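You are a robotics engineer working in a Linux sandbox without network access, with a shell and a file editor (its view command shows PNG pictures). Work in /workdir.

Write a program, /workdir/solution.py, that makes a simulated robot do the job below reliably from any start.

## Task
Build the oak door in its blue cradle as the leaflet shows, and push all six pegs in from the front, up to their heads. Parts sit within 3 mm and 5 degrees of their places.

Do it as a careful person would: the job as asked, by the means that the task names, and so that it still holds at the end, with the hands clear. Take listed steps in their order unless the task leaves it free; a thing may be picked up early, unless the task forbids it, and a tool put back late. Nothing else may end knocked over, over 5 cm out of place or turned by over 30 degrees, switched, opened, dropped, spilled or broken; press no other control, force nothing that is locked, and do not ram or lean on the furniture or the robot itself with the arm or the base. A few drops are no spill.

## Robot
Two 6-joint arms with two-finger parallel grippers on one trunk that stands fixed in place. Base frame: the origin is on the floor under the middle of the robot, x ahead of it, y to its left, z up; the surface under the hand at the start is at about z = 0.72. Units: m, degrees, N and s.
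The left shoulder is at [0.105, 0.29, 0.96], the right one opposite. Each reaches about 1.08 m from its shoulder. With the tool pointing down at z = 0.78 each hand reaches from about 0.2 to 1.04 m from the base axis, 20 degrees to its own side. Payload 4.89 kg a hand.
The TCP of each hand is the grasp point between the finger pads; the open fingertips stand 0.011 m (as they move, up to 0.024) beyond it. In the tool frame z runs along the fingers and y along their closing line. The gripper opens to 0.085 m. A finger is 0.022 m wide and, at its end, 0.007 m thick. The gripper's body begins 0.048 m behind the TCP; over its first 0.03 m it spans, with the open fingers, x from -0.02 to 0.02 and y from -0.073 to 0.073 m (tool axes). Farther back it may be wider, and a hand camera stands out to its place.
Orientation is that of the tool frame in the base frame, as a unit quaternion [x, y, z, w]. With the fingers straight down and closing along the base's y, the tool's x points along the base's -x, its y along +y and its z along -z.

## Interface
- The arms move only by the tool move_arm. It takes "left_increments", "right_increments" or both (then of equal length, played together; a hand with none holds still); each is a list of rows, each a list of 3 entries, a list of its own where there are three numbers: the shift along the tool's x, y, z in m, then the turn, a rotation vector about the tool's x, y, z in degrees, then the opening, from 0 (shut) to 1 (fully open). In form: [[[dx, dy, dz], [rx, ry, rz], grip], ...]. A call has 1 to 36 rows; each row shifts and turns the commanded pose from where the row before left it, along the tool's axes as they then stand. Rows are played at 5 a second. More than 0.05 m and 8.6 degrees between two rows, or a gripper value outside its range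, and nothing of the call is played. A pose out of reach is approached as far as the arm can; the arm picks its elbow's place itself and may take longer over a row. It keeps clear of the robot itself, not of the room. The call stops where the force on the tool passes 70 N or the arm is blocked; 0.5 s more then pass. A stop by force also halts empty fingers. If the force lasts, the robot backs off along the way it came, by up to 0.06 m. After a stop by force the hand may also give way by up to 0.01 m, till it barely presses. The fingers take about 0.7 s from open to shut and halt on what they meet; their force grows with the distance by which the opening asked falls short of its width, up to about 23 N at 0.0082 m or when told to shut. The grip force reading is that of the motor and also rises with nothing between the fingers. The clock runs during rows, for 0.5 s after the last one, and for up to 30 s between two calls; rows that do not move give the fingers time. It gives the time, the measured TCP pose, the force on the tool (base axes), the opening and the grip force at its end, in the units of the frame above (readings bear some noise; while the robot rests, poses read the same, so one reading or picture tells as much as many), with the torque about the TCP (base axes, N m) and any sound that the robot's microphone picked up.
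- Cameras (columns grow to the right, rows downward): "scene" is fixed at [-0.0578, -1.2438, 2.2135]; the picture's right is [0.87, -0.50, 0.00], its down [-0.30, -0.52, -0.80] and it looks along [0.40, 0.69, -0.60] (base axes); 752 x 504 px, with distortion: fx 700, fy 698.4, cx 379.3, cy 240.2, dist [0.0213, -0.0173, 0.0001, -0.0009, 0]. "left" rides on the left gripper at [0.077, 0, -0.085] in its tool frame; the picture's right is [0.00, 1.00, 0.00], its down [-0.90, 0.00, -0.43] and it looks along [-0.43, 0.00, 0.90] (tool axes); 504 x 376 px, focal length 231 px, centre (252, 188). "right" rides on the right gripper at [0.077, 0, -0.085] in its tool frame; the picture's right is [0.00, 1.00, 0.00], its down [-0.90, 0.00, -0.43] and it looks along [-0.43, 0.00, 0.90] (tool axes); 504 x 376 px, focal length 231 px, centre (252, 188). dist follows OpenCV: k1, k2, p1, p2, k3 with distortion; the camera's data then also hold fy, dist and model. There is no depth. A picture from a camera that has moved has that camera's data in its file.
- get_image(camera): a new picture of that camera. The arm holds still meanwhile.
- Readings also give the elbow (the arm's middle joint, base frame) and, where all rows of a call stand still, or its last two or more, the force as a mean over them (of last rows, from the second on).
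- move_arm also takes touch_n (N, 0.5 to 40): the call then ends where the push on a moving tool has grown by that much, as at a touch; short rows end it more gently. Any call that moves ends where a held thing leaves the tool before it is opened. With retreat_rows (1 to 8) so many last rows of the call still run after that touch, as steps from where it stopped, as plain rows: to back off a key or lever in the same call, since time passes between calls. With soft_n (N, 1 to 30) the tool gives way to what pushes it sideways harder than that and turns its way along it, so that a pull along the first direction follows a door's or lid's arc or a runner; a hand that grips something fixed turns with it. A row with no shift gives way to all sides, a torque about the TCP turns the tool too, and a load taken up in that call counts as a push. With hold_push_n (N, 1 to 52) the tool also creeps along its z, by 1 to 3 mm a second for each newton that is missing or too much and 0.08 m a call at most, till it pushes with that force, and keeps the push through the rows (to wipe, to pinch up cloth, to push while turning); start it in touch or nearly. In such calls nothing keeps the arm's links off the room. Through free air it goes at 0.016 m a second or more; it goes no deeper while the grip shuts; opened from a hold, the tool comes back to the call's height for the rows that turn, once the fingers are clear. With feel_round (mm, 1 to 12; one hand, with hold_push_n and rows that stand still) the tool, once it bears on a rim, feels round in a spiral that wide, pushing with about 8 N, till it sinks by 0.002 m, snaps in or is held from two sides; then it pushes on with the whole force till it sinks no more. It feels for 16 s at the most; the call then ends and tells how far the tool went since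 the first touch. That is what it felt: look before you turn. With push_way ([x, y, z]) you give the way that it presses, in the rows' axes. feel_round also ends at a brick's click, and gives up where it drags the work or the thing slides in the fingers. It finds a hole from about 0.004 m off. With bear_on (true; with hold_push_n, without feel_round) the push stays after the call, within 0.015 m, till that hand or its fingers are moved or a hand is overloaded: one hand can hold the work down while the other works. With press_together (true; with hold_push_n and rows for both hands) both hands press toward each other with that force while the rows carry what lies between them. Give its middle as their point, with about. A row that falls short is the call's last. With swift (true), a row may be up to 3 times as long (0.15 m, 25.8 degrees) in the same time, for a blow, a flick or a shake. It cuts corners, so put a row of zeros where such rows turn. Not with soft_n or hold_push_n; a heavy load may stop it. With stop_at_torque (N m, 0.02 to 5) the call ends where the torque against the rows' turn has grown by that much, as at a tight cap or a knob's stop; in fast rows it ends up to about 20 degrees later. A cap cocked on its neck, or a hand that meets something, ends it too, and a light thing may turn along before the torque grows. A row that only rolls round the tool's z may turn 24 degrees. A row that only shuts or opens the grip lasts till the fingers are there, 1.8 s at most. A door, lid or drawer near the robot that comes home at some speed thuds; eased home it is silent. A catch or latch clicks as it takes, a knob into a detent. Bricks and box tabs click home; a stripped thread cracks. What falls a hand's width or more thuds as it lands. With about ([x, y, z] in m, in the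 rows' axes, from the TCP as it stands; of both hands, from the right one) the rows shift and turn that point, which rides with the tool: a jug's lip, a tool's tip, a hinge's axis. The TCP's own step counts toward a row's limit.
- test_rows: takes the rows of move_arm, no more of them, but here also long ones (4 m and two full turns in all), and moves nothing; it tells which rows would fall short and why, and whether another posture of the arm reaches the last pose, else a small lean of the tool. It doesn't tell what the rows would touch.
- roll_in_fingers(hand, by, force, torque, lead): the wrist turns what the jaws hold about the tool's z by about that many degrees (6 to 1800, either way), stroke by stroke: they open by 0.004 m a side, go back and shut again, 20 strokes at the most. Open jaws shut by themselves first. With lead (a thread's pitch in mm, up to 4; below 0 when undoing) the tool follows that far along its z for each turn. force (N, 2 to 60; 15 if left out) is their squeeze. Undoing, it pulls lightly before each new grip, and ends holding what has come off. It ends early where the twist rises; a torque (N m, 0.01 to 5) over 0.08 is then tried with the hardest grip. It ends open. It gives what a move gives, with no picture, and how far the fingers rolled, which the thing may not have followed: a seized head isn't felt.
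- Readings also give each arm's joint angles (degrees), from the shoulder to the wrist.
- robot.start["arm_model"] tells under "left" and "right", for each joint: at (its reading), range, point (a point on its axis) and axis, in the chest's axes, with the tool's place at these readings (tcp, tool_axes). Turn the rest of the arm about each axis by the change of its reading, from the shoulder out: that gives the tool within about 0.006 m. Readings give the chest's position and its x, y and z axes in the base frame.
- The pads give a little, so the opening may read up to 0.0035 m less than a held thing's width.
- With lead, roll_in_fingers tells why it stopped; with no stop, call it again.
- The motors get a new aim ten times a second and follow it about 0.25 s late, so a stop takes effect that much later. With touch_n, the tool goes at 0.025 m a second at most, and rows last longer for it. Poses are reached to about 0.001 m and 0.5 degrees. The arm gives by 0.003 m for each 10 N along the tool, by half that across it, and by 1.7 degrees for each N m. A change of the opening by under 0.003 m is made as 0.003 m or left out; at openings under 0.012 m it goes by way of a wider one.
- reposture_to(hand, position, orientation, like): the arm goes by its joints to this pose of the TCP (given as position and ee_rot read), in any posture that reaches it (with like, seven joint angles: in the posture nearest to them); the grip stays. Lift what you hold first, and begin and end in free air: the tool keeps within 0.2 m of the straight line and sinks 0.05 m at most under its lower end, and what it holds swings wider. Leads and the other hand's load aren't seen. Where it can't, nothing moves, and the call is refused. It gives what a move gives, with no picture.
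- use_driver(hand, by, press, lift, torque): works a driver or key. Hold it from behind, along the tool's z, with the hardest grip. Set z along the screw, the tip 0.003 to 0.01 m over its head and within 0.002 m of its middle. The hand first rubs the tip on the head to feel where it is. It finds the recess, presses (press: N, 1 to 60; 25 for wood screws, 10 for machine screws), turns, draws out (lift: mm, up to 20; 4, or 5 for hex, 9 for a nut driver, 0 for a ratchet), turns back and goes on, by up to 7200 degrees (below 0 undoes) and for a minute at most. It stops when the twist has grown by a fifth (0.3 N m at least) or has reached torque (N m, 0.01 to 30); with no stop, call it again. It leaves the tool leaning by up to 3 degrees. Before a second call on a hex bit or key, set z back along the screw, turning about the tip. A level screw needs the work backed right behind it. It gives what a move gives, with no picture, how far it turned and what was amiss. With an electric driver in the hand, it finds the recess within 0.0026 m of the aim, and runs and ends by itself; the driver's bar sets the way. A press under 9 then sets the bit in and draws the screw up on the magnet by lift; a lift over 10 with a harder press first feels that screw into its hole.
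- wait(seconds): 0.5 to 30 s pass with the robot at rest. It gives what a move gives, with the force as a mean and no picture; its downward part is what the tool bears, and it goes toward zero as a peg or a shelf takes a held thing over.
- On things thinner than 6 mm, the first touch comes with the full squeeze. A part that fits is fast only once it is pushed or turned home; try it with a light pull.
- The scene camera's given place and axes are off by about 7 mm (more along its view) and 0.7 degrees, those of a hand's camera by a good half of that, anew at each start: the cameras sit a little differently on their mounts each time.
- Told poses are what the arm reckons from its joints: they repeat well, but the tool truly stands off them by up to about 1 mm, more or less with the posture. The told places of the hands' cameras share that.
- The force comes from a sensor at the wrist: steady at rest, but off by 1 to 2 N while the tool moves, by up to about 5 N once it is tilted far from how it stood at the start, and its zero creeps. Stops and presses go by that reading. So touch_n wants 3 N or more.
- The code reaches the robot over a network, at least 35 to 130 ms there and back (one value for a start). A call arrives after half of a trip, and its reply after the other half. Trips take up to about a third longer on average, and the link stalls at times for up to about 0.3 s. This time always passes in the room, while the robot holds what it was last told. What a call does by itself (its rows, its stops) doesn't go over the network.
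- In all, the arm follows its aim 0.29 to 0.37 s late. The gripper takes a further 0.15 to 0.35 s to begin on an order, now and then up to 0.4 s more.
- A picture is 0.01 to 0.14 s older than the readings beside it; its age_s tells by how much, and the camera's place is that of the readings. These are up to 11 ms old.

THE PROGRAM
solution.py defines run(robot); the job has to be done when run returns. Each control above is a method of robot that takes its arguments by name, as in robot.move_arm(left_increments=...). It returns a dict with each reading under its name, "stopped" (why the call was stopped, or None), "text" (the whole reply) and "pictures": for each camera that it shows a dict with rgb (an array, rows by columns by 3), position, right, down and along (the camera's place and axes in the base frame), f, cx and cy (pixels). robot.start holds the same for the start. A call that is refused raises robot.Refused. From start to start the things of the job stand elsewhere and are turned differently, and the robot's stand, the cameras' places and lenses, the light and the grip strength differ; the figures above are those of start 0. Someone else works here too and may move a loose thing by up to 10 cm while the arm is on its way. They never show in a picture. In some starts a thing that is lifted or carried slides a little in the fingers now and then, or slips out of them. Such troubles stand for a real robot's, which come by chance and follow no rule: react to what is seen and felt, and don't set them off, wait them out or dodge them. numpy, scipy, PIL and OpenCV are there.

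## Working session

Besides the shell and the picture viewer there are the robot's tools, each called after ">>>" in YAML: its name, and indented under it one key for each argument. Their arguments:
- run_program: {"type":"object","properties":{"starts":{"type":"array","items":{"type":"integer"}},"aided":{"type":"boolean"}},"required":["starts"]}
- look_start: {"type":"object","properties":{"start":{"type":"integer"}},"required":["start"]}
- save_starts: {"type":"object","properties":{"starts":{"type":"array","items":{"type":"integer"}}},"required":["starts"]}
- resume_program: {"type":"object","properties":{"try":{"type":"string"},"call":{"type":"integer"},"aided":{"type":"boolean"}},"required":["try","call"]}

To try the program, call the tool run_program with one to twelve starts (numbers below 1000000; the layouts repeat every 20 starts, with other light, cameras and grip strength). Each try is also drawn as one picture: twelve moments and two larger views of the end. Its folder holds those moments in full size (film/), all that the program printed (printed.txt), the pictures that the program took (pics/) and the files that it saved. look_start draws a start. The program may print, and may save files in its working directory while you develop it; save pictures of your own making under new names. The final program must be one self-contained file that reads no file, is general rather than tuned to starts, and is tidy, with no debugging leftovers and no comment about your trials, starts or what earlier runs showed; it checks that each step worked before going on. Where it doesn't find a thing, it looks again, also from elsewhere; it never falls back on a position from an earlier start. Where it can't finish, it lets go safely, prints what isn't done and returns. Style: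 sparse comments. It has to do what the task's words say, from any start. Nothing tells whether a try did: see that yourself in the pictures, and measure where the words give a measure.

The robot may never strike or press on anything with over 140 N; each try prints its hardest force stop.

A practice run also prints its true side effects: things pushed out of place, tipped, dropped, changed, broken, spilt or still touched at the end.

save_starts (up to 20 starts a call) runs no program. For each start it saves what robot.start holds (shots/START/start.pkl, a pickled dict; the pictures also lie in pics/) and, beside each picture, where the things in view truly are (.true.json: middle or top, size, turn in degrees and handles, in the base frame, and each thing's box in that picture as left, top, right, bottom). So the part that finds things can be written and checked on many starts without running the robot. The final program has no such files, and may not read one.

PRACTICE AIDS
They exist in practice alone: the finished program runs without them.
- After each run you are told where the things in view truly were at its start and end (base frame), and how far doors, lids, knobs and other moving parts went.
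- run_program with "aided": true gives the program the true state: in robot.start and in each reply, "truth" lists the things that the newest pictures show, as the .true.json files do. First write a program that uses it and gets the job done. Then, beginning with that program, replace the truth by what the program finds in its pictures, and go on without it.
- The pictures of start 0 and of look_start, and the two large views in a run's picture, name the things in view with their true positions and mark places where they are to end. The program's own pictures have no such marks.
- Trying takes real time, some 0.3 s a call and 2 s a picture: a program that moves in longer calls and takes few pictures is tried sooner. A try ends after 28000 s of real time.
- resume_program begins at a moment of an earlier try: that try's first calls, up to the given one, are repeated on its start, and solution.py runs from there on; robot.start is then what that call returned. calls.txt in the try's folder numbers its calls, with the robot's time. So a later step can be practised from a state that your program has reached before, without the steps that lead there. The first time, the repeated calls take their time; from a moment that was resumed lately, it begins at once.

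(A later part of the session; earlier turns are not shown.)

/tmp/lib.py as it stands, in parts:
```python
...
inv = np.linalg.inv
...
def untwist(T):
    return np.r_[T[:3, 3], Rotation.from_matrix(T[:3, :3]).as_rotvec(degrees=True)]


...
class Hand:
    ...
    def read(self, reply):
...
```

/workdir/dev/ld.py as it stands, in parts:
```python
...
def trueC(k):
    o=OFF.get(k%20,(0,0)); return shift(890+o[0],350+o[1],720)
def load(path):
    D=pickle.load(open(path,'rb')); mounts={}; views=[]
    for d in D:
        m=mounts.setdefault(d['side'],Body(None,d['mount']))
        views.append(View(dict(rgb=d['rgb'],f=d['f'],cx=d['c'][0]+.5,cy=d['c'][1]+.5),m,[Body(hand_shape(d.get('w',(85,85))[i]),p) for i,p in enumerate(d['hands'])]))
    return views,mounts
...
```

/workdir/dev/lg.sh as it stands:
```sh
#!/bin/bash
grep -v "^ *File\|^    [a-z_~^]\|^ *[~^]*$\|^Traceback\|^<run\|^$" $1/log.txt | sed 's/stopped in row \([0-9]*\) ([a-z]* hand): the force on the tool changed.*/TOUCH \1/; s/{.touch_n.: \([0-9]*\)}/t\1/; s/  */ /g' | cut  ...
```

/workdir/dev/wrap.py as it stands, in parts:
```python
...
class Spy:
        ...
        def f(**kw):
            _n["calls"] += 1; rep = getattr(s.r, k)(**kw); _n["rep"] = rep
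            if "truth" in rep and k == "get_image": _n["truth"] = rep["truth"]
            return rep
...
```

```bash
cd /workdir && dev/lg.sh runs/014_start26 | sed -n '20,175p' | cut -c1-150
```

```text
 #28 t74 r n23 at [-434.3 -660. 390. ] err [0.2 0.3 0.2] 0.3° F [ 0.5 -0.2 0.3] w19.5 
 #29 t77 l n11 at [-70.3 -6.3 86.2] err [-0.7 0.3 -1.1] 0.2° F [ 0.4 0.2 -2.1] w22.1 
== place lower stile left z [-0. -0. -1.] cam [-0.05 -1. 0. ]
 #30 t79 l n5 at [-60.5 -1.7 148.4] err [-0.5 0.8 -0.8] 0.4° F [ 0.2 0.2 -2.3] w22.1 
 #31 t81 l n5 at [ -0.2 0.1 148.5] err [-0.2 -0.2 -0.7] 0.3° F [-0.8 0. -1.7] w22.1 
 #32 t88 r n26 at [-209.4 -11.3 200.9] err [ 0.3 -0.3 -2.9] 0.4° F [-2.9 -2.8 0.3] w19.5 
 #33 t90 r n4 at [-149.9 -9. 203.1] err [-0.2 -0.7 -0.7] 0.3° F [-3.6 -2. 0.5] w19.5 
 slid [-0. 0. -0.] views 2
 fit002 stile [ -0.2 -0.3 132.6 0.2 0. 0.3] moved [-0. -0.1 0.8 0.2 0. -0. ] sup [[0.68, 75.94], [0.75, 174.87]]
 #36 t92 l n3 at [ 0. 0.1 148.4] err [-0. -0.3 0. ] 0.3° F [-0.1 0.5 -1.8] w22.1 t6 
 #37 t94 l n9 at [ 0.3 0.2 129.2] err [ 0.3 -0.2 -0.2] 0.3° F [ 0.4 0.4 -1.7] w22.1 t6 
 #38 t96 l n20 at [ 0.3 0. 122. ] err [ 0.3 -0.4 35.5] 0.5° F [-0.4 0.2 1. ] w22.1 t6 TOUCH 7
 #39 t98 l n17 at [ 0.3 0.1 121.9] err [-0. 0.1 35.5] 0.3° F [-0.1 0.8 1.8] w22.1 t10 TOUCH 5
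 #40 t99 l n17 at [ 0.2 0.2 121.8] err [-0.1 0.1 35.4] 0.3° F [0. 0.8 1.1] w22.1 t13 TOUCH 6
 #41 t101 l n17 at [ 0.2 0.1 121.8] err [-0. -0.1 35.4] 0.0° F [-0.1 0.3 2.2] w22.1 t13 TOUCH 5
 #42 t120 l n3 at [-3.9 2.6 94.2] err [ -4. 2.7 -27.6] 3.0° F [-0.4 0.3 1.5] w22.1 {'hold_push_n': 10, 'feel_round': 3, 'push_way': [-0.00421251586847
 #43 t122 l n6 at [-3.7 2.3 94. ] err [ 0.2 -0.3 7.6] 0.2° F [0.3 0.1 1.1] w22.1 t12 TOUCH 6
 INSERT lower stile MISS goal [ 0. 0. 72.5] part [-3.8 1.8 78.1]
 #44 t125 l n10 at [ 0.4 0.4 128.8] err [ 0.4 -0. -0.6] 0.2° F [-0.3 1.1 -2.3] w22.1 
 #45 t127 l n6 at [ 0.1 0.7 147.9] err [ 0.1 0.3 -0.5] 0.2° F [ 0.1 0.8 -2.1] w22.1 
 #46 t128 r n3 at [-149.5 -8.1 204.1] err [ 0. -0.3 0.1] 0.3° F [-3.2 -2.4 0.2] w19.5 
 slid [ 0. 0. -0.6] views 2
 fit003 stile [ 0.3 0.4 132.5 0.7 0. -0.1] moved [0.2 0.1 0.5 0.1 0. 0.1] sup [[0.7, 75.75], [0.7, 162.23]]
 #49 t130 l n3 at [ 0.1 0.8 147.4] err [ 0.3 0.3 -0.5] 0.1° F [-0.2 0.5 -1.8] w22.1 t6 
 #50 t132 l n9 at [ -0.2 0.3 128.6] err [-0. -0.2 -0.3] 0.1° F [ 0. 0.2 -1.5] w22.1 t6 
 #51 t134 l n20 at [ 0.2 -0.1 121.2] err [ 0.4 -0.6 35. ] 0.2° F [ 0.1 0.2 -0.7] w22.1 t6 TOUCH 7
 #52 t136 l n17 at [ 0. -0.2 121. ] err [-0.2 -0.1 35.1] 0.0° F [-0.4 0.1 1.1] w22.1 t10 TOUCH 5
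 #53 t138 l n17 at [ 0. -0.1 120.9] err [-0. 0.1 35. ] 0.1° F [0.1 0. 2. ] w22.1 t13 TOUCH 6
 #54 t139 l n17 at [ 0. -0.1 120.9] err [-0. -0. 35.] 0.1° F [0.1 0.2 1.2] w22.1 t13 TOUCH 6
 #55 t148 l n3 at [-3.9 -1. 94. ] err [ -4. -0.7 -26.9] 2.8° F [-0.8 1.2 1.4] w22.1 {'hold_push_n': 10, 'feel_round': 3, 'push_way': [-0.0183493264353
 #56 t150 l n6 at [-3.9 -1. 93.9] err [-0. -0. 8.] 0.0° F [-0.1 0.9 0.9] w22.1 t12 TOUCH 6
 INSERT lower stile MISS goal [ 0. 0. 72.5] part [-3.6 -1.5 78.5]
 #57 t153 l n10 at [ -2.5 0.2 126.9] err [-2.3 -0.2 -2. ] 1.5° F [-8.1 0.8 -5.2] w22.9 
 #58 t155 l n6 at [ -0.1 0.7 147.6] err [ 0.1 0.2 -0.3] 0.3° F [-0.1 0.2 -2.2] w22.1 
 #59 t156 r n3 at [-149.5 -8.1 204.1] err [-0. -0.3 -0. ] 0.3° F [-3.3 -2.5 0.4] w19.5 
 slid [-0. -0. 4.4] views 2
 fit004 stile [ -0.2 0.6 132.6 -4. -0.2 0.2] moved [-0.3 0.3 0.4 0.2 0. -0. ] sup [[0.67, 74.68], [0.74, 172.01]]
 #62 t158 l n3 at [ 0.2 -1.4 148. ] err [ 0. -0.5 0.5] 0.4° F [-0.2 0.5 -2. ] w22.1 t6 
 #63 t160 r n3 at [-149.1 -8.2 205.1] err [0.4 0.3 0.2] 0.3° F [-3. -2.6 0.5] w19.5 
 slid [-0. 0. -0.] views 2
 fit005 stile [ 0.1 -0. 132.4 0.1 -0.1 0.2] moved [ 0. 0.4 -0.6 -0.1 0. -0. ] sup [[0.65, 71.89], [0.72, 166.64]]
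 #66 t161 l n3 at [ 0.1 0.1 148.1] err [0. 0.2 0. ] 0.3° F [-0.2 0.4 -1.9] w22.1 t6 
 #67 t164 l n9 at [ 0.4 0.1 128.3] err [ 0.3 0.2 -0.8] 0.3° F [-0.1 -0.1 -1.6] w22.1 t6 
 #68 t166 l n5 at [ -0.4 -0.4 137.7] err [-0.2 -0.2 0. ] 0.3° F [-0.3 0.3 -2.1] w22.1 
 #69 t167 l n5 at [ -0.1 -0.3 129.8] err [ 0.1 -0.1 0.1] 0.3° F [-0.1 -0.5 -1.4] w22.1 t6 
 #70 t169 l n20 at [ 0. -0.4 121. ] err [ 0.2 -0.2 35.1] 0.5° F [-0.4 0. -1.3] w22.1 t6 TOUCH 7
 #71 t171 l n16 at [ 0.1 -0.5 121. ] err [ 0.1 -0.1 34.9] 0.4° F [-0.3 -0.1 1.1] w22.1 t10 TOUCH 5
 #72 t173 l n16 at [ 0.2 -0.5 121. ] err [ 0.1 -0. 34.9] 0.0° F [-0.6 -0.1 1.8] w22.1 t13 TOUCH 5
 #73 t174 l n16 at [ 0.1 -0.5 121. ] err [-0.1 -0. 34.9] 0.2° F [-0.5 0.2 1.9] w22.1 t13 TOUCH 5
 #74 t192 l n3 at [ -1.1 0.3 120.5] err [-1.2 0.9 -0.5] 1.9° F [ 6.5 -4.3 7.3] w22.5 {'hold_push_n': 10, 'feel_round': 3, 'push_way': [0.0551529064067
 #75 t193 l n16 at [ -1.1 0.4 118.8] err [-0. 0.1 32.7] 1.1° F [ 3.8 -0.9 -3.2] w22.5 t12 TOUCH 5
 INSERT lower stile MISS goal [ 0. 0. 72.5] part [ -1.1 1.9 103.2]
 #76 t195 l n5 at [ -2.4 -0. 130.3] err [-2.4 1.5 1.2] 1.0° F [-0.4 0.3 -2.5] w22.1 
 #77 t197 l n6 at [ -2. -0.1 148.9] err [-2. 1.4 0.8] 1.0° F [-0.4 0.8 -2.6] w22.1 
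 #78 t198 r n3 at [-152. -7.2 205.1] err [-0.2 -0.3 -0.1] 0.3° F [-3.2 -2.6 0. ] w19.5 
 slid [ 0. -2. -0.] views 2
 fit006 stile [ -1.9 0.3 136.4 -0.2 0.5 -0.7] moved [ 0.3 -0.8 1. 0.1 0. 0.1] sup [[0.69, 71.38], [0.67, 154.62]]
 #81 t200 l n3 at [ -2.3 -0.9 145.7] err [-2.1 0.9 0.7] 0.9° F [-0.2 0.7 -2.1] w22.1 t6 
 #82 t202 l n9 at [ -2.5 -0.9 127.3] err [-2.3 0.9 1.3] 0.9° F [-0.2 0.2 -1.1] w22.1 t6 
 #83 t204 l n4 at [ -0.5 -1.7 134.1] err [-2.1 0.8 1.1] 1.3° F [ 0.2 0.1 -2.3] w22.1 
 #84 t206 l n5 at [ -0.6 -1.7 126.2] err [-2.2 0.8 1.2] 1.3° F [ 0. 0.2 -1.6] w22.1 t6 
 #85 t207 l n4 at [ -0.6 -2. 134. ] err [-2.5 0.5 1.1] 1.1° F [ 0.1 0.4 -1.5] w22.1 
 #86 t209 l n5 at [ -0.4 -1.6 125.6] err [-2.3 0.9 0.7] 1.2° F [-0.4 0.3 -1. ] w22.1 t6 
 #87 t211 l n20 at [ -0.4 -1.9 118.2] err [-2.3 0.6 35.8] 1.1° F [-0.5 0.7 0.8] w22.1 t6 TOUCH 7
 #88 t213 l n17 at [ -0.4 -1.9 118.2] err [-0. -0. 35.2] 0.0° F [-0.3 0.7 1.2] w22.1 t10 TOUCH 5
 #89 t214 l n17 at [ -0.4 -1.9 118.2] err [-0. -0. 35.2] 0.0° F [0. 0.4 1.5] w22.1 t13 TOUCH 6
 #90 t216 l n17 at [ -0.4 -1.9 118.2] err [-0. -0. 35.2] 0.0° F [-0.3 0.5 2.1] w22.1 t13 TOUCH 5
 #91 t233 l n3 at [ -3.5 -3.3 118.4] err [-3.2 -1.2 0.2] 2.9° F [ 0.1 -2.8 6.2] w22.1 {'hold_push_n': 10, 'feel_round': 3, 'push_way': [0.058114575829
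 #92 t235 l n17 at [ -3.6 -2.4 116. ] err [-0. 0.9 33. ] 0.4° F [ 0.4 0.7 -1.6] w22.1 t12 TOUCH 5
 INSERT lower stile MISS goal [ 0. 0. 72.5] part [ -3.2 -1.9 103.5]
 #93 t237 l n5 at [ -0.1 0.1 127.2] err [0.2 0.5 1.2] 0.5° F [-0.4 0.2 -1.7] w22.1 
 #94 t238 l n6 at [ 0.2 0. 146.7] err [0.5 0.4 1.7] 0.5° F [-0.1 0.4 -2.4] w22.1 
 #95 t240 r n3 at [-148.9 -8.1 206. ] err [ 0.2 -0.4 -0.1] 0.3° F [-3.2 -2.5 -0.3] w19.5 
 slid [ 0. -2. -0.] views 2
 fit007 stile [ 0.4 -0.2 137.6 -0.5 -0.4 -0.2] moved [-0.1 -0.5 1.4 -0.2 0. 0. ] sup [[0.72, 75.41], [0.7, 153.37]]
 #98 t242 l n3 at [ -1.1 0.3 143.1] err [0.3 0.2 1.5] 0.6° F [-0.3 0.1 -2. ] w22.1 t6 
 #99 t244 l n9 at [ -0.9 0.8 124.8] err [0.5 0.6 2.2] 0.6° F [ 0.1 0.6 -1.6] w22.1 t6 
 #100 t246 l n4 at [ -1.6 -0.5 130.6] err [ 0.2 -0.1 1.8] 0.7° F [-0.5 0.7 -2.2] w22.1 
 #101 t247 l n5 at [ -1.6 -0.3 122.5] err [0.2 0.1 1.7] 0.7° F [-0.3 0.8 -1.4] w22.1 t6 
 #102 t249 l n5 at [ -1.5 -0.2 131. ] err [ 0.2 -0.2 2.1] 0.2° F [-0.3 0.6 -2.4] w22.1 
 #103 t251 l n5 at [ -1.2 -0.1 122.2] err [ 0.5 -0.1 1.3] 0.2° F [-0.5 0.3 -1.5] w22.1 t6 
 #104 t253 l n20 at [ -0.8 -0.3 114.5] err [ 0.9 -0.4 36.2] 0.3° F [ 0.4 0.4 -1.9] w22.1 t6 TOUCH 7
 #105 t254 l n16 at [ -1.2 -0.2 114.1] err [-0.4 0.2 34.5] 0.3° F [-1.3 1. 0.5] w22.1 t10 TOUCH 5
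 #106 t256 l n16 at [ -1.3 -0.2 114.1] err [-0.1 -0. 34.5] 0.1° F [-1.3 1.3 1.7] w22.1 t13 TOUCH 6
 #107 t258 l n16 at [ -1.5 -0.1 114.2] err [-0.2 0.1 34.6] 0.0° F [-0.4 0.4 0.8] w22.1 t13 TOUCH 5
 #108 t266 l n3 at [-3.8 0.5 81.7] err [ -2.3 0.7 -32.5] 2.4° F [-0.4 0.5 0.8] w22.1 {'hold_push_n': 10, 'feel_round': 3, 'push_way': [0.0650169737563
 #109 t268 l n3 at [-3.8 0.5 81.6] err [-0. -0. 2.] 0.0° F [-1.3 0.9 4.6] w22.1 t12 
 INSERT lower stile ok goal [ 0. 0. 72.5] part [-3.8 0.4 72.5]
 #110 t270 l n4 at [-4. 0.6 81.7] err [-0.2 0.1 2.1] 0.1° F [-0.3 0.5 0.8] w39.9 
 #111 t272 l n7 at [ -2.5 -1.7 124.5] err [ 0.6 0.2 -0. ] 0.1° F [-0.5 1.1 -0.4] w39.9 
 fit008 stile [ 0.3 0.6 71.3 -0.7 -0.1 -0. ] moved [ 0.3 0.6 -0.2 -0.7 -0.1 -0. ] sup [[0.19, 29.12], [0.72, 164.3]]
 CHECK lower stile ok [ 0.3 0.6 -1.2 -0.7 -0.1 -0. ]
== pick end left cost 0.0 w45 z [ 0.5 -0.01 -0.87] cam [-0.87 0. -0.5 ] real 257s
 #114 t275 r n4 at [-209.2 -10.6 206.1] err [0. 0. 0.4] 0.1° F [-2.7 -2.5 0.3] w19.5 
 #115 t280 r n26 at [-433.9 -660.6 390.6] err [ 0.6 -0.3 0.8] 0.3° F [ 0.5 -0.8 -0.4] w19.5 
 #116 t286 l n16 at [-223.1 280.2 344.4] err [ 0.4 -0.2 -0.6] 0.1° F [ 2.2 -1. -0.5] w60.9 
 #117 t288 l n6 at [-223.5 280. 195.2] err [ 0. -0.4 0.2] 0.1° F [ 1.9 -0.6 0.4] w60.9 
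 fit009 end [-196.1 281.3 103.1 -0.1 0.1 2.2] moved [ 0.1 0.3 -0.2 0.3 -0. -0. ] sup [[0.59, 45.17]]
 #119 t290 l n5 at [-217.3 281. 184.9] err [-0.5 0.4 -0.2] 0.3° F [ 0.8 -1.1 -0.2] w60.9 
 #120 t292 l n9 at [-200.1 281.7 156.4] err [-0.1 0.5 0.6] 0.3° F [ 1.3 -1.1 0.1] w60.9 t8 
 #121 t294 l n4 at [-200. 281.9 156.6] err [-0. 0.7 0.8] 0.2° F [1.5 0. 2.6] w45.1 
 #122 t297 l n11 at [-200. 281.7 204.2] err [-0. 0.5 0.4] 0.2° F [ 1.1 -0.8 -1.8] w45.1 
== place left rail left z [ 0.5 -0.02 -0.87] cam [-0.86 0.04 -0.5 ]
 #123 t300 l n10 at [-63.4 156.3 262.8] err [ 0.2 0.6 -0.4] 0.4° F [ 1.6 -0.4 -1.7] w45.1 
 #124 t302 l n5 at [ -3.5 158.1 263.2] err [ 0.1 -0.3 -0. ] 0.3° F [ 0.7 -0.9 -1. ] w45.1 
 #125 t308 r n28 at [-20.6 46.6 225.9] err [-0.1 -0.3 -0.4] 0.3° F [ 1.1 -4. -0.2] w19.5 
 slid [ 0. -0. 0.] views 2
 fit010 end [ -0.1 157.9 210.2 -0.1 -0.3 -0.3] moved [-0.6 -0.1 0.5 -0. -0.2 0. ] sup [[0.7, 49.13], [0.8, 73.85]]
 #128 t310 l n3 at [ -3.5 158.1 265.9] err [ 0.3 0.3 -0. ] 0.3° F [ 0.8 -0.7 -1.7] w45.1 t6 
 #129 t313 l n9 at [ -3.2 157.6 248.5] err [ 0.6 -0.2 0.6] 0.4° F [ 1.6 -1. -0.3] w45.1 t6 
 #130 t314 l n18 at [ -4.2 158.1 243.6] err [-0.4 0.3 33.3] 0.4° F [ 1. -0.7 1.9] w45.1 t6 TOUCH 6
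 #131 t317 l n16 at [ -4.1 158.5 236.7] err [ 0.1 0.4 25.8] 0.4° F [ 1.4 -1.3 2.4] w44.7 t10 TOUCH 9
 #132 t319 l n13 at [ -4.4 158.5 234.3] err [-0.3 -0. 23.4] 0.2° F [ 1.1 -1.4 2.7] w44.7 t13 TOUCH 7
 #133 t321 l n12 at [ -3.6 158.6 232.2] err [ 0.8 0.1 21.3] 0.2° F [ 1.8 -1. 4. ] w44.7 t13 TOUCH 8
 #134 t338 l n3 at [ -6.6 160. 226.9] err [-2.9 1.5 -5.3] 1.8° F [2.2 1.3 7.9] w44.7 {'hold_push_n': 10, 'feel_round': 3, 'push_way': [0.5056744377579
 #135 t340 l n9 at [ -6.8 159.2 219.3] err [-0.3 -0.8 8.4] 1.4° F [ 1. -0.6 4.3] w44.7 t12 TOUCH 8
 INSERT left rail MISS goal [ -0.6 157.6 159.9] part [ -3.3 160.2 166.4]
 #136 t342 l n8 at [ -4.1 157.3 246. ] err [-0.4 -0.5 -1.9] 0.4° F [ 1.2 -0.9 -1.5] w44.7 
 #137 t344 l n6 at [ -4. 157.2 264.4] err [-0.3 -0.6 -1.5] 0.4° F [ 1.2 -0.7 -1.5] w44.7 
 #138 t346 r n3 at [-22. 46.2 227.8] err [ 0.3 0.2 -0.2] 0.3° F [ 0.7 -3.7 -1. ] w19.5 
 slid [-4. -8. 0.] views 2
 fit011 end [ -0.8 157.3 220. 0.2 0.7 -0.1] moved [ 0.8 0.2 -0.4 0.1 0.4 0. ] sup [[0.67, 43.67], [0.75, 68.19]]
 #141 t348 l n4 at [ -4.4 156.6 255.9] err [-0.7 -0.9 -1.5] 0.4° F [ 1.5 -0.6 -0.8] w44.7 t6 
 #142 t349 r n3 at [-21.8 45.4 227.7] err [ 0.2 0. -0.3] 0.3° F [ 1.1 -3.5 -1.1] w19.5 
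 slid [0. 0. 0.] views 2
 fit012 end [ -0.9 156.5 211.5 -0.1 0.3 -0. ] moved [ 0. 0.1 -0. 0.1 -0.1 0. ] sup [[0.7, 45.03], [0.73, 65.7]]
 #145 t351 l n3 at [ -4.3 156.6 255.6] err [-0.6 -0.8 -1.8] 0.3° F [ 1.2 -0.2 -0.6] w44.7 t6 
 #146 t353 l n9 at [ -3.9 156.3 237.9] err [-0.2 -1.1 -1.5] 0.3° F [ 1.2 -0.7 -0.6] w44.7 t6 
 #147 t355 l n5 at [ -3.9 156.9 247.3] err [-0.4 -1.4 -1.4] 0.6° F [ 1.2 -1.4 -1.4] w44.7 
 #148 t357 l n5 at [ -4. 156.8 239. ] err [-0.5 -1.5 -1.7] 0.6° F [ 0.8 -0.9 -0.6] w44.7 t6 
 #149 t358 l n5 at [ -3.9 158.1 247.4] err [-0.6 -0.7 -1.6] 0.5° F [ 1.6 -1. -1.5] w44.7 
 #150 t360 l n5 at [ -3.8 158. 239.2] err [-0.5 -0.8 -1.8] 0.5° F [ 1.1 -0.8 -0.4] w44.7 t6 
 #151 t362 l n17 at [ -4.1 158. 231.8] err [-0.8 -0.8 27.5] 0.5° F [ 1. -1.1 0.4] w44.7 t6 TOUCH 7
 #152 t364 l n14 at [ -3.5 161. 221.3] err [ 0.7 3. 18.9] 1.6° F [ 1.4 -1.1 3.2] w44.7 t10 TOUCH 9
 #153 t367 l n10 at [ -3.7 162.1 215. ] err [-0.1 1.1 12.6] 1.1° F [1.8 0.4 3.3] w45.1 t13 TOUCH 9
 #154 t369 l n8 at [ -3.8 161.6 214.8] err [-0.2 -0.5 12.4] 0.3° F [1.5 0.6 2.6] w45.1 t13 TOUCH 7
 #155 t372 l n3 at [ -3.6 163.5 205.4] err [ 0.3 1.9 -9.4] 2.2° F [ 1.3 -0.5 1.2] w45.1 {'hold_push_n': 10, 'feel_round': 3, 'push_way': [0.5100855715
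 #156 t374 l n4 at [ -3.8 163.8 205.6] err [-0.2 0.3 3.2] 0.3° F [ 1. -0.2 5.3] w45.1 t12 
 INSERT left rail ok goal [ 0. 157.5 160. ] part [ 0.2 167.5 161.4]
 #157 t376 l n4 at [ -3.9 163.8 205.6] err [-0.3 0.3 3.2] 0.3° F [ 1. -0.8 0. ] w61.5 heard: thud
 #158 t378 l n7 at [-26.2 160.5 240.6] err [ 0.2 -0.1 -0.5] 0.2° F [ 1.3 -0.8 -1.1] w61.5 
 fit013 end [ 0.9 156. 166.2 0. 0.2 0. ] moved [ 0.8 -1.6 -0.8 0. 0.2 0. ] sup [[0.19, 15.32], [0.28, 32.7]]
!! TROUBLE the left rail doesn't show in its place
 #161 t381 l n4 at [-26.2 160.5 240.6] err [ 0.2 -0.1 -0.5] 0.2° F [ 1.3 -1. -1. ] w71.6 
 #162 t383 l n9 at [-51. 156.6 283.7] err [ 0.7 -0.6 -0.4] 0.2° F [ 1.6 -0.6 -0.3] w71.6 
 #163 t385 r n4 at [-21.9 45.5 227.9] err [-0. 0.2 0.1] 0.1° F [ 0.2 -3.4 -0.9] w29.6 
 #164 t388 r n9 at [-29.6 3.9 253.9] err [ 0.4 0.3 -0.1] 0.1° F [ 0.8 -3.6 -0.3] w29.6 
 #165 t394 r n26 at [-435.8 -659.8 390.4] err [-1.3 0.6 0.6] 0.0° F [ 0.5 -0.8 0.2] w29.6 
 #166 t397 l n14 at [-117. 371.5 297.9] err [ 0.5 0.2 -0.7] 0.2° F [ 2.7 -0.9 1.6] w71.6 
 #168 t400 l n9 at [-189.5 190.5 317.5] err [0.4 0. 0.3] 0.2° F [1.6 0.1 0.6] w71.6 
 #170 t402 l n8 at [-128.5 -5.4 317.1] err [-1. -0.6 -0. ] 0.5° F [0.8 0.5 0.5] w71.6 
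 #172 t404 l n7 at [-189.1 -139.8 316.3] err [ 0.3 -0.3 -0.2] 0.4° F [ 0.9 -0.2 -0.5] w71.6 
 #174 t408 l n15 at [-475.2 217.8 390.4] err [-0.7 -0.9 0.6] 0.4° F [0.2 0.6 0.6] w71.6 
 #175 t412 r n14 at [-103. -458.1 293.1] err [ 0.3 -0.8 0. ] 0.2° F [ 0.3 -2.4 -0.4] w29.6 
 #177 t414 r n8 at [-183. -286.4 313.3] err [-0. 0.8 -0.4] 0.1° F [-0.2 -2.2 0. ] w29.6 
 #179 t417 r n8 at [-172.1 -284.8 289.4] err [0.1 0.2 0.3] 0.2° F [-1.1 -1.1 0.2] w29.6 
```

```bash
cd /workdir && export OMP_NUM_THREADS=1 OPENBLAS_NUM_THREADS=1 && cat > /tmp/q.py <<'EOF'
exec(open('/workdir/dev/ld.py').read())
for d in sorted(glob.glob('/workdir/runs/01[24]_start*')):
    k=int(d.split('start')[1]); f=sorted(glob.glob(d+'/state*.pkl'))
    if not f: continue
    st=pickle.load(open(f[0],'rb')); print(d[-11:],untwist(inv(trueC(k))@np.array(st['cradle'])))
EOF
python3 /tmp/q.py; python3 dev/fz.py runs/014_start26/fit002_0.jpg runs/014_start26/fit002_1.jpg; cat dev/fz.py dev/fz2.py
```

```text
/012_start0 [ 0.32 -0.16 -0.15 -0.    0.01 -0.03]
/012_start1 [ 0.62 -0.29 -1.31 -0.    0.01  0.04]
012_start13 [ 0.6   0.12  0.25 -0.    0.01  0.03]
/012_start2 [ 0.25 -0.19 -0.26 -0.    0.01 -0.09]
/012_start3 [ 0.21 -0.09 -0.36 -0.    0.01 -0.03]
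/012_start4 [ 0.58 -0.05 -0.18 -0.    0.01  0.  ]
/012_start5 [ 0.78 -0.2  -0.    0.    0.   -0.01]
014_start20 [ 0.67 -0.72  0.31  0.    0.   -0.07]
014_start21 [ 0.28  0.09  0.63  0.    0.   -0.07]
014_start22 [ 1.03 -0.23  0.7   0.    0.   -0.04]
014_start23 [1.32 0.28 0.47 0.   0.   0.04]
014_start24 [ 0.43 -0.03  0.92  0.    0.   -0.01]
014_start25 [ 0.09 -0.23 -0.06  0.    0.   -0.04]
014_start26 [ 4.09 -0.19  0.11  0.   -0.   -2.61]
014_start27 [-0.04  0.26 -0.36  0.    0.   -0.01]
014_start28 [ 0.56 -0.3  -0.33 -0.    0.   -0.02]
014_start29 [ 0.39 -0.46  0.22  0.    0.   -0.05]
014_start30 [ 0.15 -0.18 -0.09 -0.    0.    0.  ]
014_start31 [-0.11 -0.1  -0.94 -0.    0.    0.08]
import cv2,sys,numpy as np
ims=[cv2.imread(p) for p in sys.argv[1:]]
ims=[cv2.resize(i,(756,564),interpolation=cv2.INTER_AREA) for i in ims]
if len(ims)%2: ims.append(ims[0]*0)
cv2.imwrite('/workdir/v/a.png',np.vstack([np.hstack(ims[i:i+2]) for i in range(0,len(ims),2)]))
exec(open('/workdir/dev/ld.py').read())
# zoomed raw + stored overlay around first body: RUN:FIT ...
rows=[]
for a in sys.argv[1:]:
    run,n=a.split(':'); V,B,d=loadfit(f'/workdir/runs/{run}/fit{int(n):03d}.pkl'); ims=[]
    for i,v in enumerate(V):
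        c=v.project(B[0].pose[:3,3]); h=int(30*150/norm(v.eye()-B[0].pose[:3,3]))+8
        raw=cv2.getRectSubPix(v.image.astype(np.uint8)[:,:,::-1].copy(),(2*h,int(1.5*h)),tuple(map(float,c)))
        ov=cv2.getRectSubPix(cv2.rotate(cv2.imread(f'/workdir/runs/{run}/fit{int(n):03d}_{i}.jpg'),cv2.ROTATE_180),(4*h,2*int(1.5*h)),tuple(map(float,c*2+.5)))
        ims+=[cv2.rotate(cv2.resize(x,(360,270),interpolation=cv2.INTER_CUBIC),cv2.ROTATE_180) for x in (raw,ov)]
    rows.append(np.hstack((ims+[ims[0]*0]*2)[:4]))
cv2.imwrite('/workdir/v/a.png',np.vstack(rows))
```

View /workdir/v/a.png

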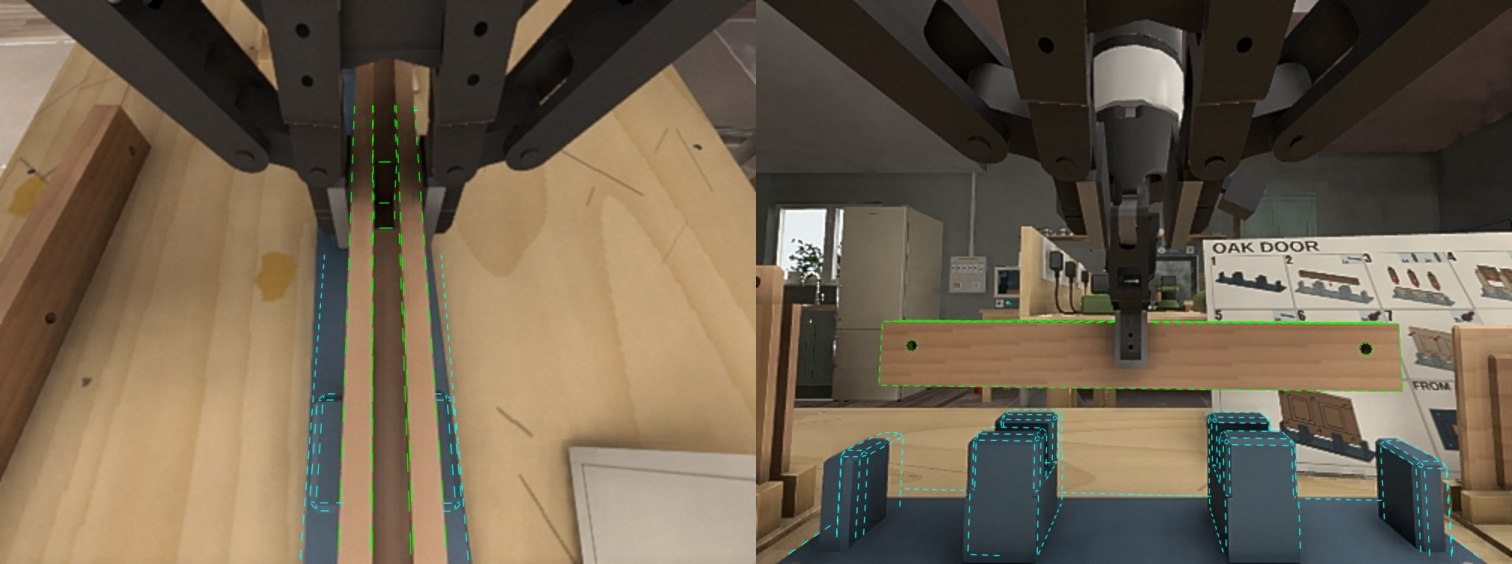

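```bash
cd /workdir && for r in 29 30 25; do echo "### $r"; dev/lg.sh runs/014_start$r | awk '/place upper left peg/{f=1} f{print; n++} n>22{exit}' | cut -c1-140; done
```

```text
### 29
== place upper left peg left z [ 0.67 -0. -0.74] cam [-0.74 0. -0.67]
 #248 t607 l n8 at [-218.6 -219.2 102.3] err [0.2 0. 0.4] 0.1° F [ 0.8 -1.2 -0.1] w10.4 
 #249 t612 l n20 at [-75.2 157.2 252.3] err [ 1.5 -0.2 -0.1] 0.5° F [-0.2 -0.8 0.1] w10.4 
 #250 t618 r n28 at [-118.8 -38.7 396.5] err [ 2.4 -1. -1.3] 0.2° F [-0.2 -1.3 -0.2] w19.6 
 slid [-1. -0. 8.3] views 2
 fit032 peg [-44.1 157.1 240. 0.1 8.6 -0. ] moved [-0. -0.1 0.5 0. -0.1 0. ] sup [[0.81, 7.29], [0.24, 1.46]]
 #253 t620 l n4 at [-79. 157.3 249.7] err [ 0.2 -0.2 0.2] 0.4° F [ 0.2 -0.6 0.3] w10.4 t6 
 #254 t622 l n7 at [-66.9 157.2 249.7] err [ 0.3 -0.3 0.2] 0.4° F [-0.6 -0.9 0.2] w10.4 t6 
 #255 t624 l n20 at [-52.5 157.3 249.7] err [-29. -0.2 0.2] 0.4° F [-3.3 -0.6 0.3] w10.4 t6 TOUCH 9
 #256 t626 l n14 at [-51.8 157.2 249.5] err [-28.6 -0.1 -0.2] 0.2° F [-5.1 -0.1 -0.8] w10.4 t10 TOUCH 4
 #257 t627 l n14 at [-50. 157. 248.6] err [-26.8 -0.2 -0.9] 0.4° F [-5. 0.6 -2.2] w10.4 t13 TOUCH 5
 #258 t629 l n13 at [-42.1 157.4 248.8] err [-18.9 0.4 0.2] 0.6° F [-0.7 -0.7 -0.4] w10.4 t13 TOUCH 7
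 #259 t639 l n3 at [-27.7 157. 246.3] err [14.4 -0.4 -2.5] 0.9° F [-4.4 -1.1 -0.8] w10.4 {'hold_push_n': 10, 'feel_round': 3, 'push_way': [-
 #260 t640 l n4 at [-25.7 157.1 246.4] err [-2.5 0.1 0.1] 0.3° F [-12.9 -0.7 0.4] w10.4 t12 
 INSERT upper left peg ok goal [ -8.6 157.4 241.9] part [ 6.9 157. 239.1]
 #261 t644 l n4 at [-28.5 157.4 246.4] err [-5.3 0.4 0.1] 0.0° F [-0.2 -0.4 0.1] w22.4 heard: thud
 #262 t646 l n7 at [-56.5 156.6 274.9] err [ 1.6 -0.6 0.2] 0.0° F [ 0.6 -0.7 0.1] w22.4 
 fit033 peg [ -7.3 156.9 240.7 -0. -0. 0. ] moved [ 0.3 -0.5 -1.3 -0. -0. 0. ] sup [[0.34, 3.11], [0.17, 0.93]]
 CHECK upper left peg ok [ 1.4 -0.9 -1.5 -0. -0. 0. ]
== pick peg left cost 2.4 w10 z [ 0.72 0. -0.69] cam [-0.69 -0. -0.72] real 461s
 #265 t653 r n28 at [-509.7 -790.1 390. ] err [-0. -0.3 0.2] 0.3° F [ 0.5 0. -0.5] w19.6 
 #266 t655 l n7 at [-128.4 -1.6 315.3] err [ 1.7 -0.3 -0.1] 0.2° F [0.6 0.2 0. ] w22.4 
 #267 t659 l n14 at [-212.2 -387.5 72.6] err [ 1.1 -0.4 -0.4] 0.3° F [ 0.3 -0.3 0.7] w22.4 
### 30
== place upper left peg left z [ 0.67 0. -0.74] cam [-0.74 -0. -0.67]
 #264 t621 l n8 at [-222. -218. 102.4] err [-0.7 0.2 0.2] 0.1° F [-1. 1.6 -2.8] w10.5 
 #265 t626 l n20 at [-77.9 158.3 251.5] err [-0.2 0.6 -1.2] 0.3° F [-0.8 1.4 -2.4] w10.5 
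 #266 t632 r n26 at [-55.2 53.3 352.6] err [ 0.9 -0.8 0.4] 0.3° F [ 1.3 -3.4 5.4] w22.5 
 slid [-1. 1. 2.8] views 2
 fit032 peg [-45.3 158.5 238.2 0. 7.4 0.3] moved [-0.2 0.1 -1.6 -0. 4.6 -0. ] sup [[0.78, 7.05], [0.24, 2.67]]
 #269 t634 l n4 at [-80.8 157. 251. ] err [-0.2 -0.2 -0.2] 0.4° F [-0.7 2.5 -3.4] w10.5 t6 
 #270 t636 r n3 at [-56. 52.4 353.8] err [ 0.2 -0.2 0.3] 0.4° F [ 1.3 -3.5 5. ] w22.5 
 slid [-0. 0. -2.8] views 2
 fit033 peg [-46.7 157.1 242.3 0. -0.2 -0.4] moved [ 0.1 0.2 -0.9 0. 2.8 0. ] sup [[0.73, 6.55], [0.27, 3.02]]
 #273 t638 l n3 at [-80.3 156.3 250.8] err [ 0.3 -0.5 -0.3] 0.3° F [-1. 2.1 -3.2] w10.5 t6 
 #274 t640 l n7 at [-68.3 156.6 251. ] err [ 0.3 -0.2 -0.1] 0.3° F [-0.9 2.1 -3.6] w10.5 t6 
 #275 t642 l n20 at [-55.6 156.4 250.8] err [-30.7 -0.4 -0.3] 0.3° F [-3.2 2.2 -3. ] w10.5 t6 TOUCH 9
 #276 t644 l n15 at [-54.6 156.2 250.8] err [-30. -0.2 0. ] 0.1° F [-5.8 1.6 -3.3] w10.5 t10 TOUCH 4
 #277 t646 l n15 at [-52.1 156.4 251.3] err [-27.5 0.2 0.5] 0.3° F [-3.1 1.7 -3.6] w10.5 t13 TOUCH 5
 #278 t647 l n14 at [-50.8 156.4 251.8] err [-26.2 -0. 0.5] 0.6° F [-7.2 2.4 -4.7] w10.5 t13 TOUCH 5
 #279 t655 l n3 at [-43.6 155.8 248.2] err [ 7.2 -0.6 -3.6] 1.1° F [-6.7 3.1 -3.3] w10.5 {'hold_push_n': 10, 'feel_round': 3, 'push_way': [-
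 #280 t657 l n10 at [-42.1 155.9 246.9] err [-17.5 0.1 -1.3] 0.8° F [-7. 3.4 -5.7] w10.5 t12 TOUCH 5
 INSERT upper left peg ok goal [ -8.5 157.1 242.2] part [ -8.1 156.6 237.9]
 #281 t660 l n4 at [-43.4 156. 246.4] err [-1.3 0.1 -0.5] 0.0° F [-1. 2.2 -3.3] w22.5 
 #282 t662 l n7 at [-74.4 155.4 277.3] err [ 1.7 -0.1 0.9] 0.5° F [-0.8 2.2 -3.7] w22.5 
 fit034 peg [-22.6 156.5 242.1 0. 0.1 -0. ] moved [ 0.9 -0.7 -0.1 0. 0.1 -0. ] sup [[0.42, 4.75], [0.21, 3.43]]
 CHECK upper left peg BAD [-14.1 -1.2 -0.4 0. 0.1 -0. ]
### 25
== place upper left peg left z [ 0.67 -0. -0.74] cam [-0.74 0. -0.67]
 #262 t618 l n8 at [-219.5 -217.8 101.4] err [-0.6 0.4 -0.1] 0.1° F [-1.3 1.1 0.5] w10.4 
 #263 t623 l n20 at [-78.7 157. 252.8] err [-1. -0.5 0.6] 0.2° F [-1.5 1. 0.3] w10.4 
 #264 t630 r n30 at [-71.9 12.4 375.5] err [-2. 0.5 0.9] 0.2° F [-1.3 0.8 2.3] w20.0 
 slid [ 0. -1. 5.5] views 2
 fit032 peg [-48.5 156.8 240.5 -0. 7.9 0. ] moved [-0.5 -0.2 -0.8 0. 2.2 0. ] sup [[0.87, 7.82], [0.28, 2.4]]
 #267 t632 l n4 at [-78.3 157.4 250.2] err [-0. -0.2 0.1] 0.2° F [-1.5 1.4 0.1] w10.4 t6 
 #268 t634 l n7 at [-66.2 157.6 249.9] err [ 0.1 -0. -0.2] 0.2° F [-1.8 1.3 0.2] w10.4 t6 
 #269 t636 l n20 at [-52.8 157.2 250.2] err [-30.4 -0.4 0.1] 0.2° F [-4.1 1.5 0. ] w10.4 t6 TOUCH 9
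 #270 t638 l n15 at [-52.2 157.2 250.1] err [-29.9 0. -0.1] 0.1° F [-7.5 1.5 0.2] w10.4 t10 TOUCH 5
 #271 t639 l n14 at [-51.3 157.2 250.1] err [-29. 0. 0.] 0.2° F [-8.8 1.6 0.5] w10.4 t13 TOUCH 5
 #272 t641 l n14 at [-51. 157.4 249.9] err [-28.7 0.2 -0.2] 0.3° F [-9.9 1.8 0.2] w10.4 t13 TOUCH 5
 #273 t646 l n3 at [-39.9 158. 248.4] err [11.1 0.6 -1.5] 0.7° F [-4.6 1.4 -0.1] w10.4 {'hold_push_n': 10, 'feel_round': 3, 'push_way': [-0.
 #274 t648 l n10 at [-37. 158.2 248.9] err [-14.7 0.2 0.5] 0.4° F [-5.8 0.5 -0.2] w10.4 t12 TOUCH 6
 INSERT upper left peg ok goal [ -8.7 157.4 242.1] part [ -5.6 157.8 240.2]
 #275 t650 l n4 at [-37.9 158.4 249. ] err [-0.9 0.2 0.1] 0.0° F [-1.9 1.7 -0.4] w22.0 
 #276 t652 l n7 at [-69.4 158.2 277.2] err [ 1.4 -0.3 -1.4] 0.5° F [-1.4 1. -0.1] w22.0 
 fit033 peg [-17. 157.9 240.6 -0. -0. -0. ] moved [ 0.7 0.5 -1.5 -0. -0. -0. ] sup [[0.63, 7.15], [0.44, 4.84]]
 CHECK upper left peg BAD [-8.1 0.3 -1.6 -0. -0. -0. ]
== pick peg left cost 1.1 w10 z [ 0.67 -0. -0.74] cam [-0.74 0. -0.67] real 447s
 #279 t660 r n30 at [-358.7 -840.6 391.1] err [ 1. -0.7 0.9] 0.4° F [ 0.2 -1.2 -0.6] w20.0 
 #280 t661 l n3 at [-76.3 157.3 283.1] err [ 1.8 -0.6 -1.7] 0.9° F [-1.8 0.8 0. ] w22.0 
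 fit034 peg [-16.9 158.1 241.3 -0. -0.1 -0. ] moved [ 0.1 0.2 0.7 -0. -0. -0. ] sup [[0.79, 9.16]]
```

```bash
cd /workdir && python3 dev/fz.py runs/014_start29/fit032_0.jpg runs/014_start29/fit032_1.jpg runs/014_start30/fit032_1.jpg runs/014_start28/fit031_1.jpg; cp v/a.png v/b.png; grep -A8 "place upper left peg" runs/014_start28/log.txt | cut -c1-140;  python3 dev/fz2.py 014_start29:32 014_start30:33 014_start25:32
```

```text
== place upper left peg left z [ 0.67 -0.   -0.74] cam [-0.74  0.   -0.67]
   #258 t634 l n8 at [-223.1 -220.   101.7] err [-0.3 -0.7  0.5] 0.6° F [0.9 1.2 0.8] w10.3  
   #259 t638 l n20 at [-79.5 158.5 254.1] err [-1.6  1.   0.5] 0.1° F [0.6 0.5 0.7] w10.3  
   #260 t646 r n31 at [-131.6   30.9  373.3] err [ 1.9 -0.6 -2.3] 0.3° F [ 0.3 -0.7 -0.8] w20.1  
  slid [-0.  -0.   2.8] views 2
  fit032 peg [-47.  158.3 241.5   0.    2.5  -0.1] moved [ 1.2 -0.1 -0.1  0.  -0.3 -0. ] sup [[0.4, 4.47], [0.54, 3.38]]
   #263 t648 l n3 at [-80.  157.5 253.8] err [-0.4 -0.1  0.5] 0.3° F [0.2 0.5 0.4] w10.3 {'touch_n': 6} 
   #264 t650 l n7 at [-68.5 157.9 253.2] err [-0.9  0.3 -0.1] 0.3° F [0.9 0.9 0. ] w10.3 {'touch_n': 6} 
   #265 t654 l n20 at [-33.1 157.9 255.2] err [-10.4   0.3   1.9] 0.2° F [-2.3  1.4 -1.3] w10.3 {'touch_n': 6} stopped in row 18 (left hand)[ WARN:0@0.020] global loadsave.cpp:275 findDecoder imread_('runs/014_start28/fit031_1.jpg'): can't open/read file: check file path/integrity
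Traceback (most recent call last):
  File "/workdir/dev/fz.py", line 3, in <module>
    ims=[cv2.resize(i,(756,564),interpolation=cv2.INTER_AREA) for i in ims]
         ~~~~~~~~~~^^^^^^^^^^^^^^^^^^^^^^^^^^^^^^^^^^^^^^^^^^
cv2.error: OpenCV(4.12.0) /io/opencv/modules/imgproc/src/resize.cpp:4208: error: (-215:Assertion failed) !ssize.empty() in function 'resize'
```

View /workdir/v/b.png

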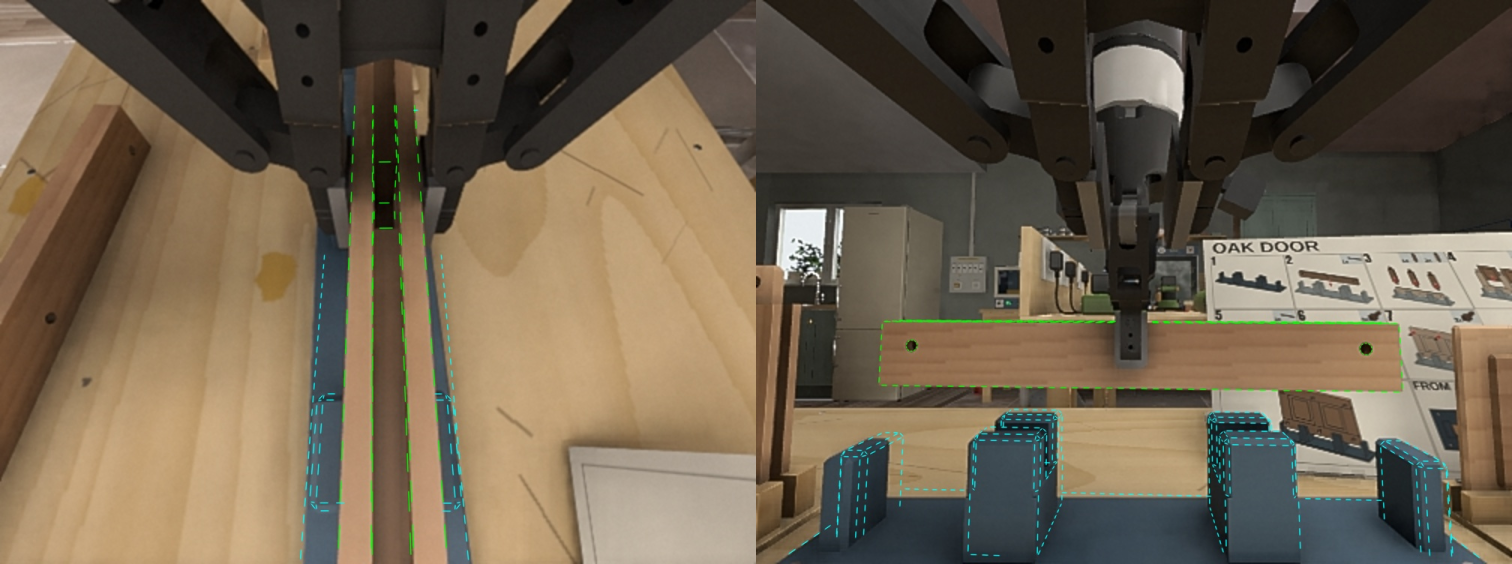

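View /workdir/v/a.png

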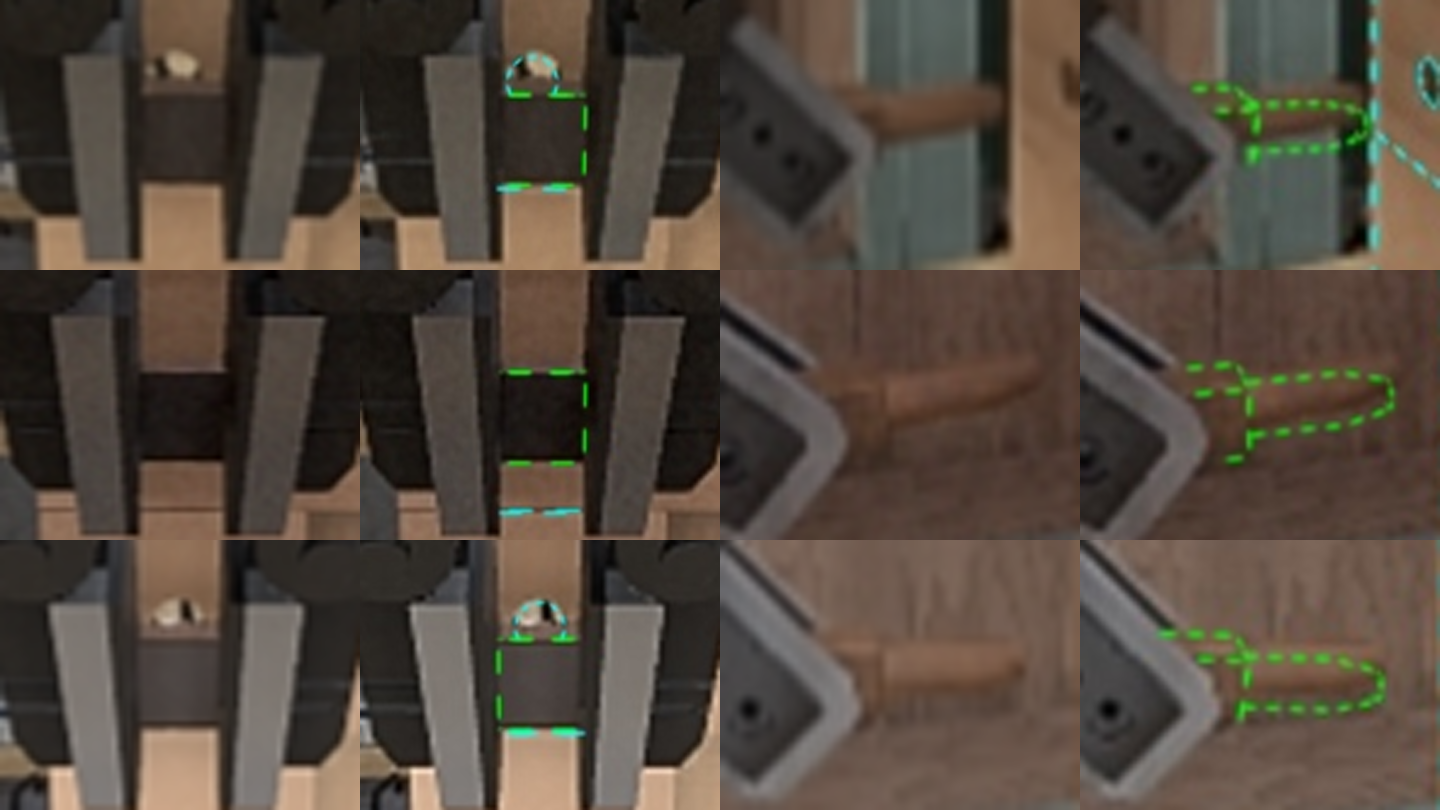

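```bash
cd /workdir && for r in 24 25 28 29 30 31; do echo "### $r"; dev/lg.sh runs/014_start$r | awk '/place .* peg/{printf "\n%s %s %s:", $3,$4,$6; f=1;next} /== pick/{f=0} f&&/fit0/&&!c{printf " %s(%s)",$1,s} /slid/{s=$0; gsub(/slid|views.*|\[|\]/,"",s); c=0} f&&/TOUCH|feel/{n++} /INSERT.*peg/{printf " n=%d %s",n,$5; n=0; c=1}'; echo; done; python3 dev/fz2.py 014_start24:23 014_start24:26 014_start24:27 014_start24:31 014_start24:32
```

```text
### 24

lower left right: fit023(   1. -3. 5.5 ) n=1 ok
lower centre right: fit026(  -0. -1. 5.5 ) n=6 MISS fit027(   1. -1. -8.3 ) fit028(   0. -0. 8.3 ) fit029(  -1. -1. -8.3 ) n=1 ok
lower right right: fit032(   0. -2. 2.8 ) n=2 ok
upper left right: fit035(  -0. -2. 5.5 ) n=2 ok
upper centre right: fit038(   0. -2. 2.8 ) n=2 ok
upper right right: fit041(   3. -2. 5.5 ) n=2 ok
### 25

lower left left: fit023(  -0. -1. 2.8 ) n=1 ok
lower centre left: fit026(   1. -1. 2.8 ) n=2 ok
lower right left: fit029(   0. -2. 2.8 ) n=2 ok
upper left left: fit032(   0. -1. 5.5 ) n=6 ok
upper left left: fit035(  -0. -0. -2.8 ) n=2 ok
upper centre left: fit038(   0. -1. 5.5 ) n=2 ok
upper right left: fit041(   0. -1. 2.8 ) n=2 ok
### 28

lower left left: fit023(   0. -0. 2.8 ) n=2 ok
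lower centre left: fit026(  -1. -0. 0. ) n=1 ok
lower right left: fit029(  -0. 0. -2.8 ) n=2 ok
upper left left: fit032(  -0. -0. 2.8 ) n=2 ok
upper centre left: fit035(  0. 0. 2.8 ) n=2 ok
upper right left: fit038(  -1. 0. 2.8 ) n=2 ok
### 29

lower left left: fit023(  -1. -1. 5.5 ) n=1 ok
lower centre left: fit026(   0. -1. 2.8 ) n=2 ok
lower right left: fit029(   0. -1. 2.8 ) n=2 ok
upper left left: fit032(  -1. -0. 8.3 ) n=5 ok
upper centre left: fit035(  -0. -0. -0. ) n=2 ok
upper right left: fit038(   1. -1. -0. ) n=2 ok
### 30

lower left left: fit023(   0. -0. 2.8 ) n=2 ok
lower centre left: fit026(  -0. -0. -0. ) n=2 ok
lower right right: fit029(   0. -2. 8.3 ) n=1 ok
upper left left: fit032(  -1. 1. 2.8 ) fit033(  -0. 0. -2.8 ) n=6 ok
upper left left: fit036(  0. 0. 0. ) n=3 ok
upper left left: fit039(   1. -1. 2.8 ) n=4 ok
### 31

lower left left: fit025(  0. 0. 2.8 ) n=2 ok
lower centre left: fit028(  -1. -0. 2.8 ) n=2 ok
lower right left: fit031(   0. -1. 2.8 ) n=2 ok
upper left left: fit034(  0. 0. 2.8 ) n=2 ok
upper centre left: fit037(  -0. 0. 2.8 ) n=2 ok
upper right left: fit040(   0. -1. 2.8 ) n=2 ok
```

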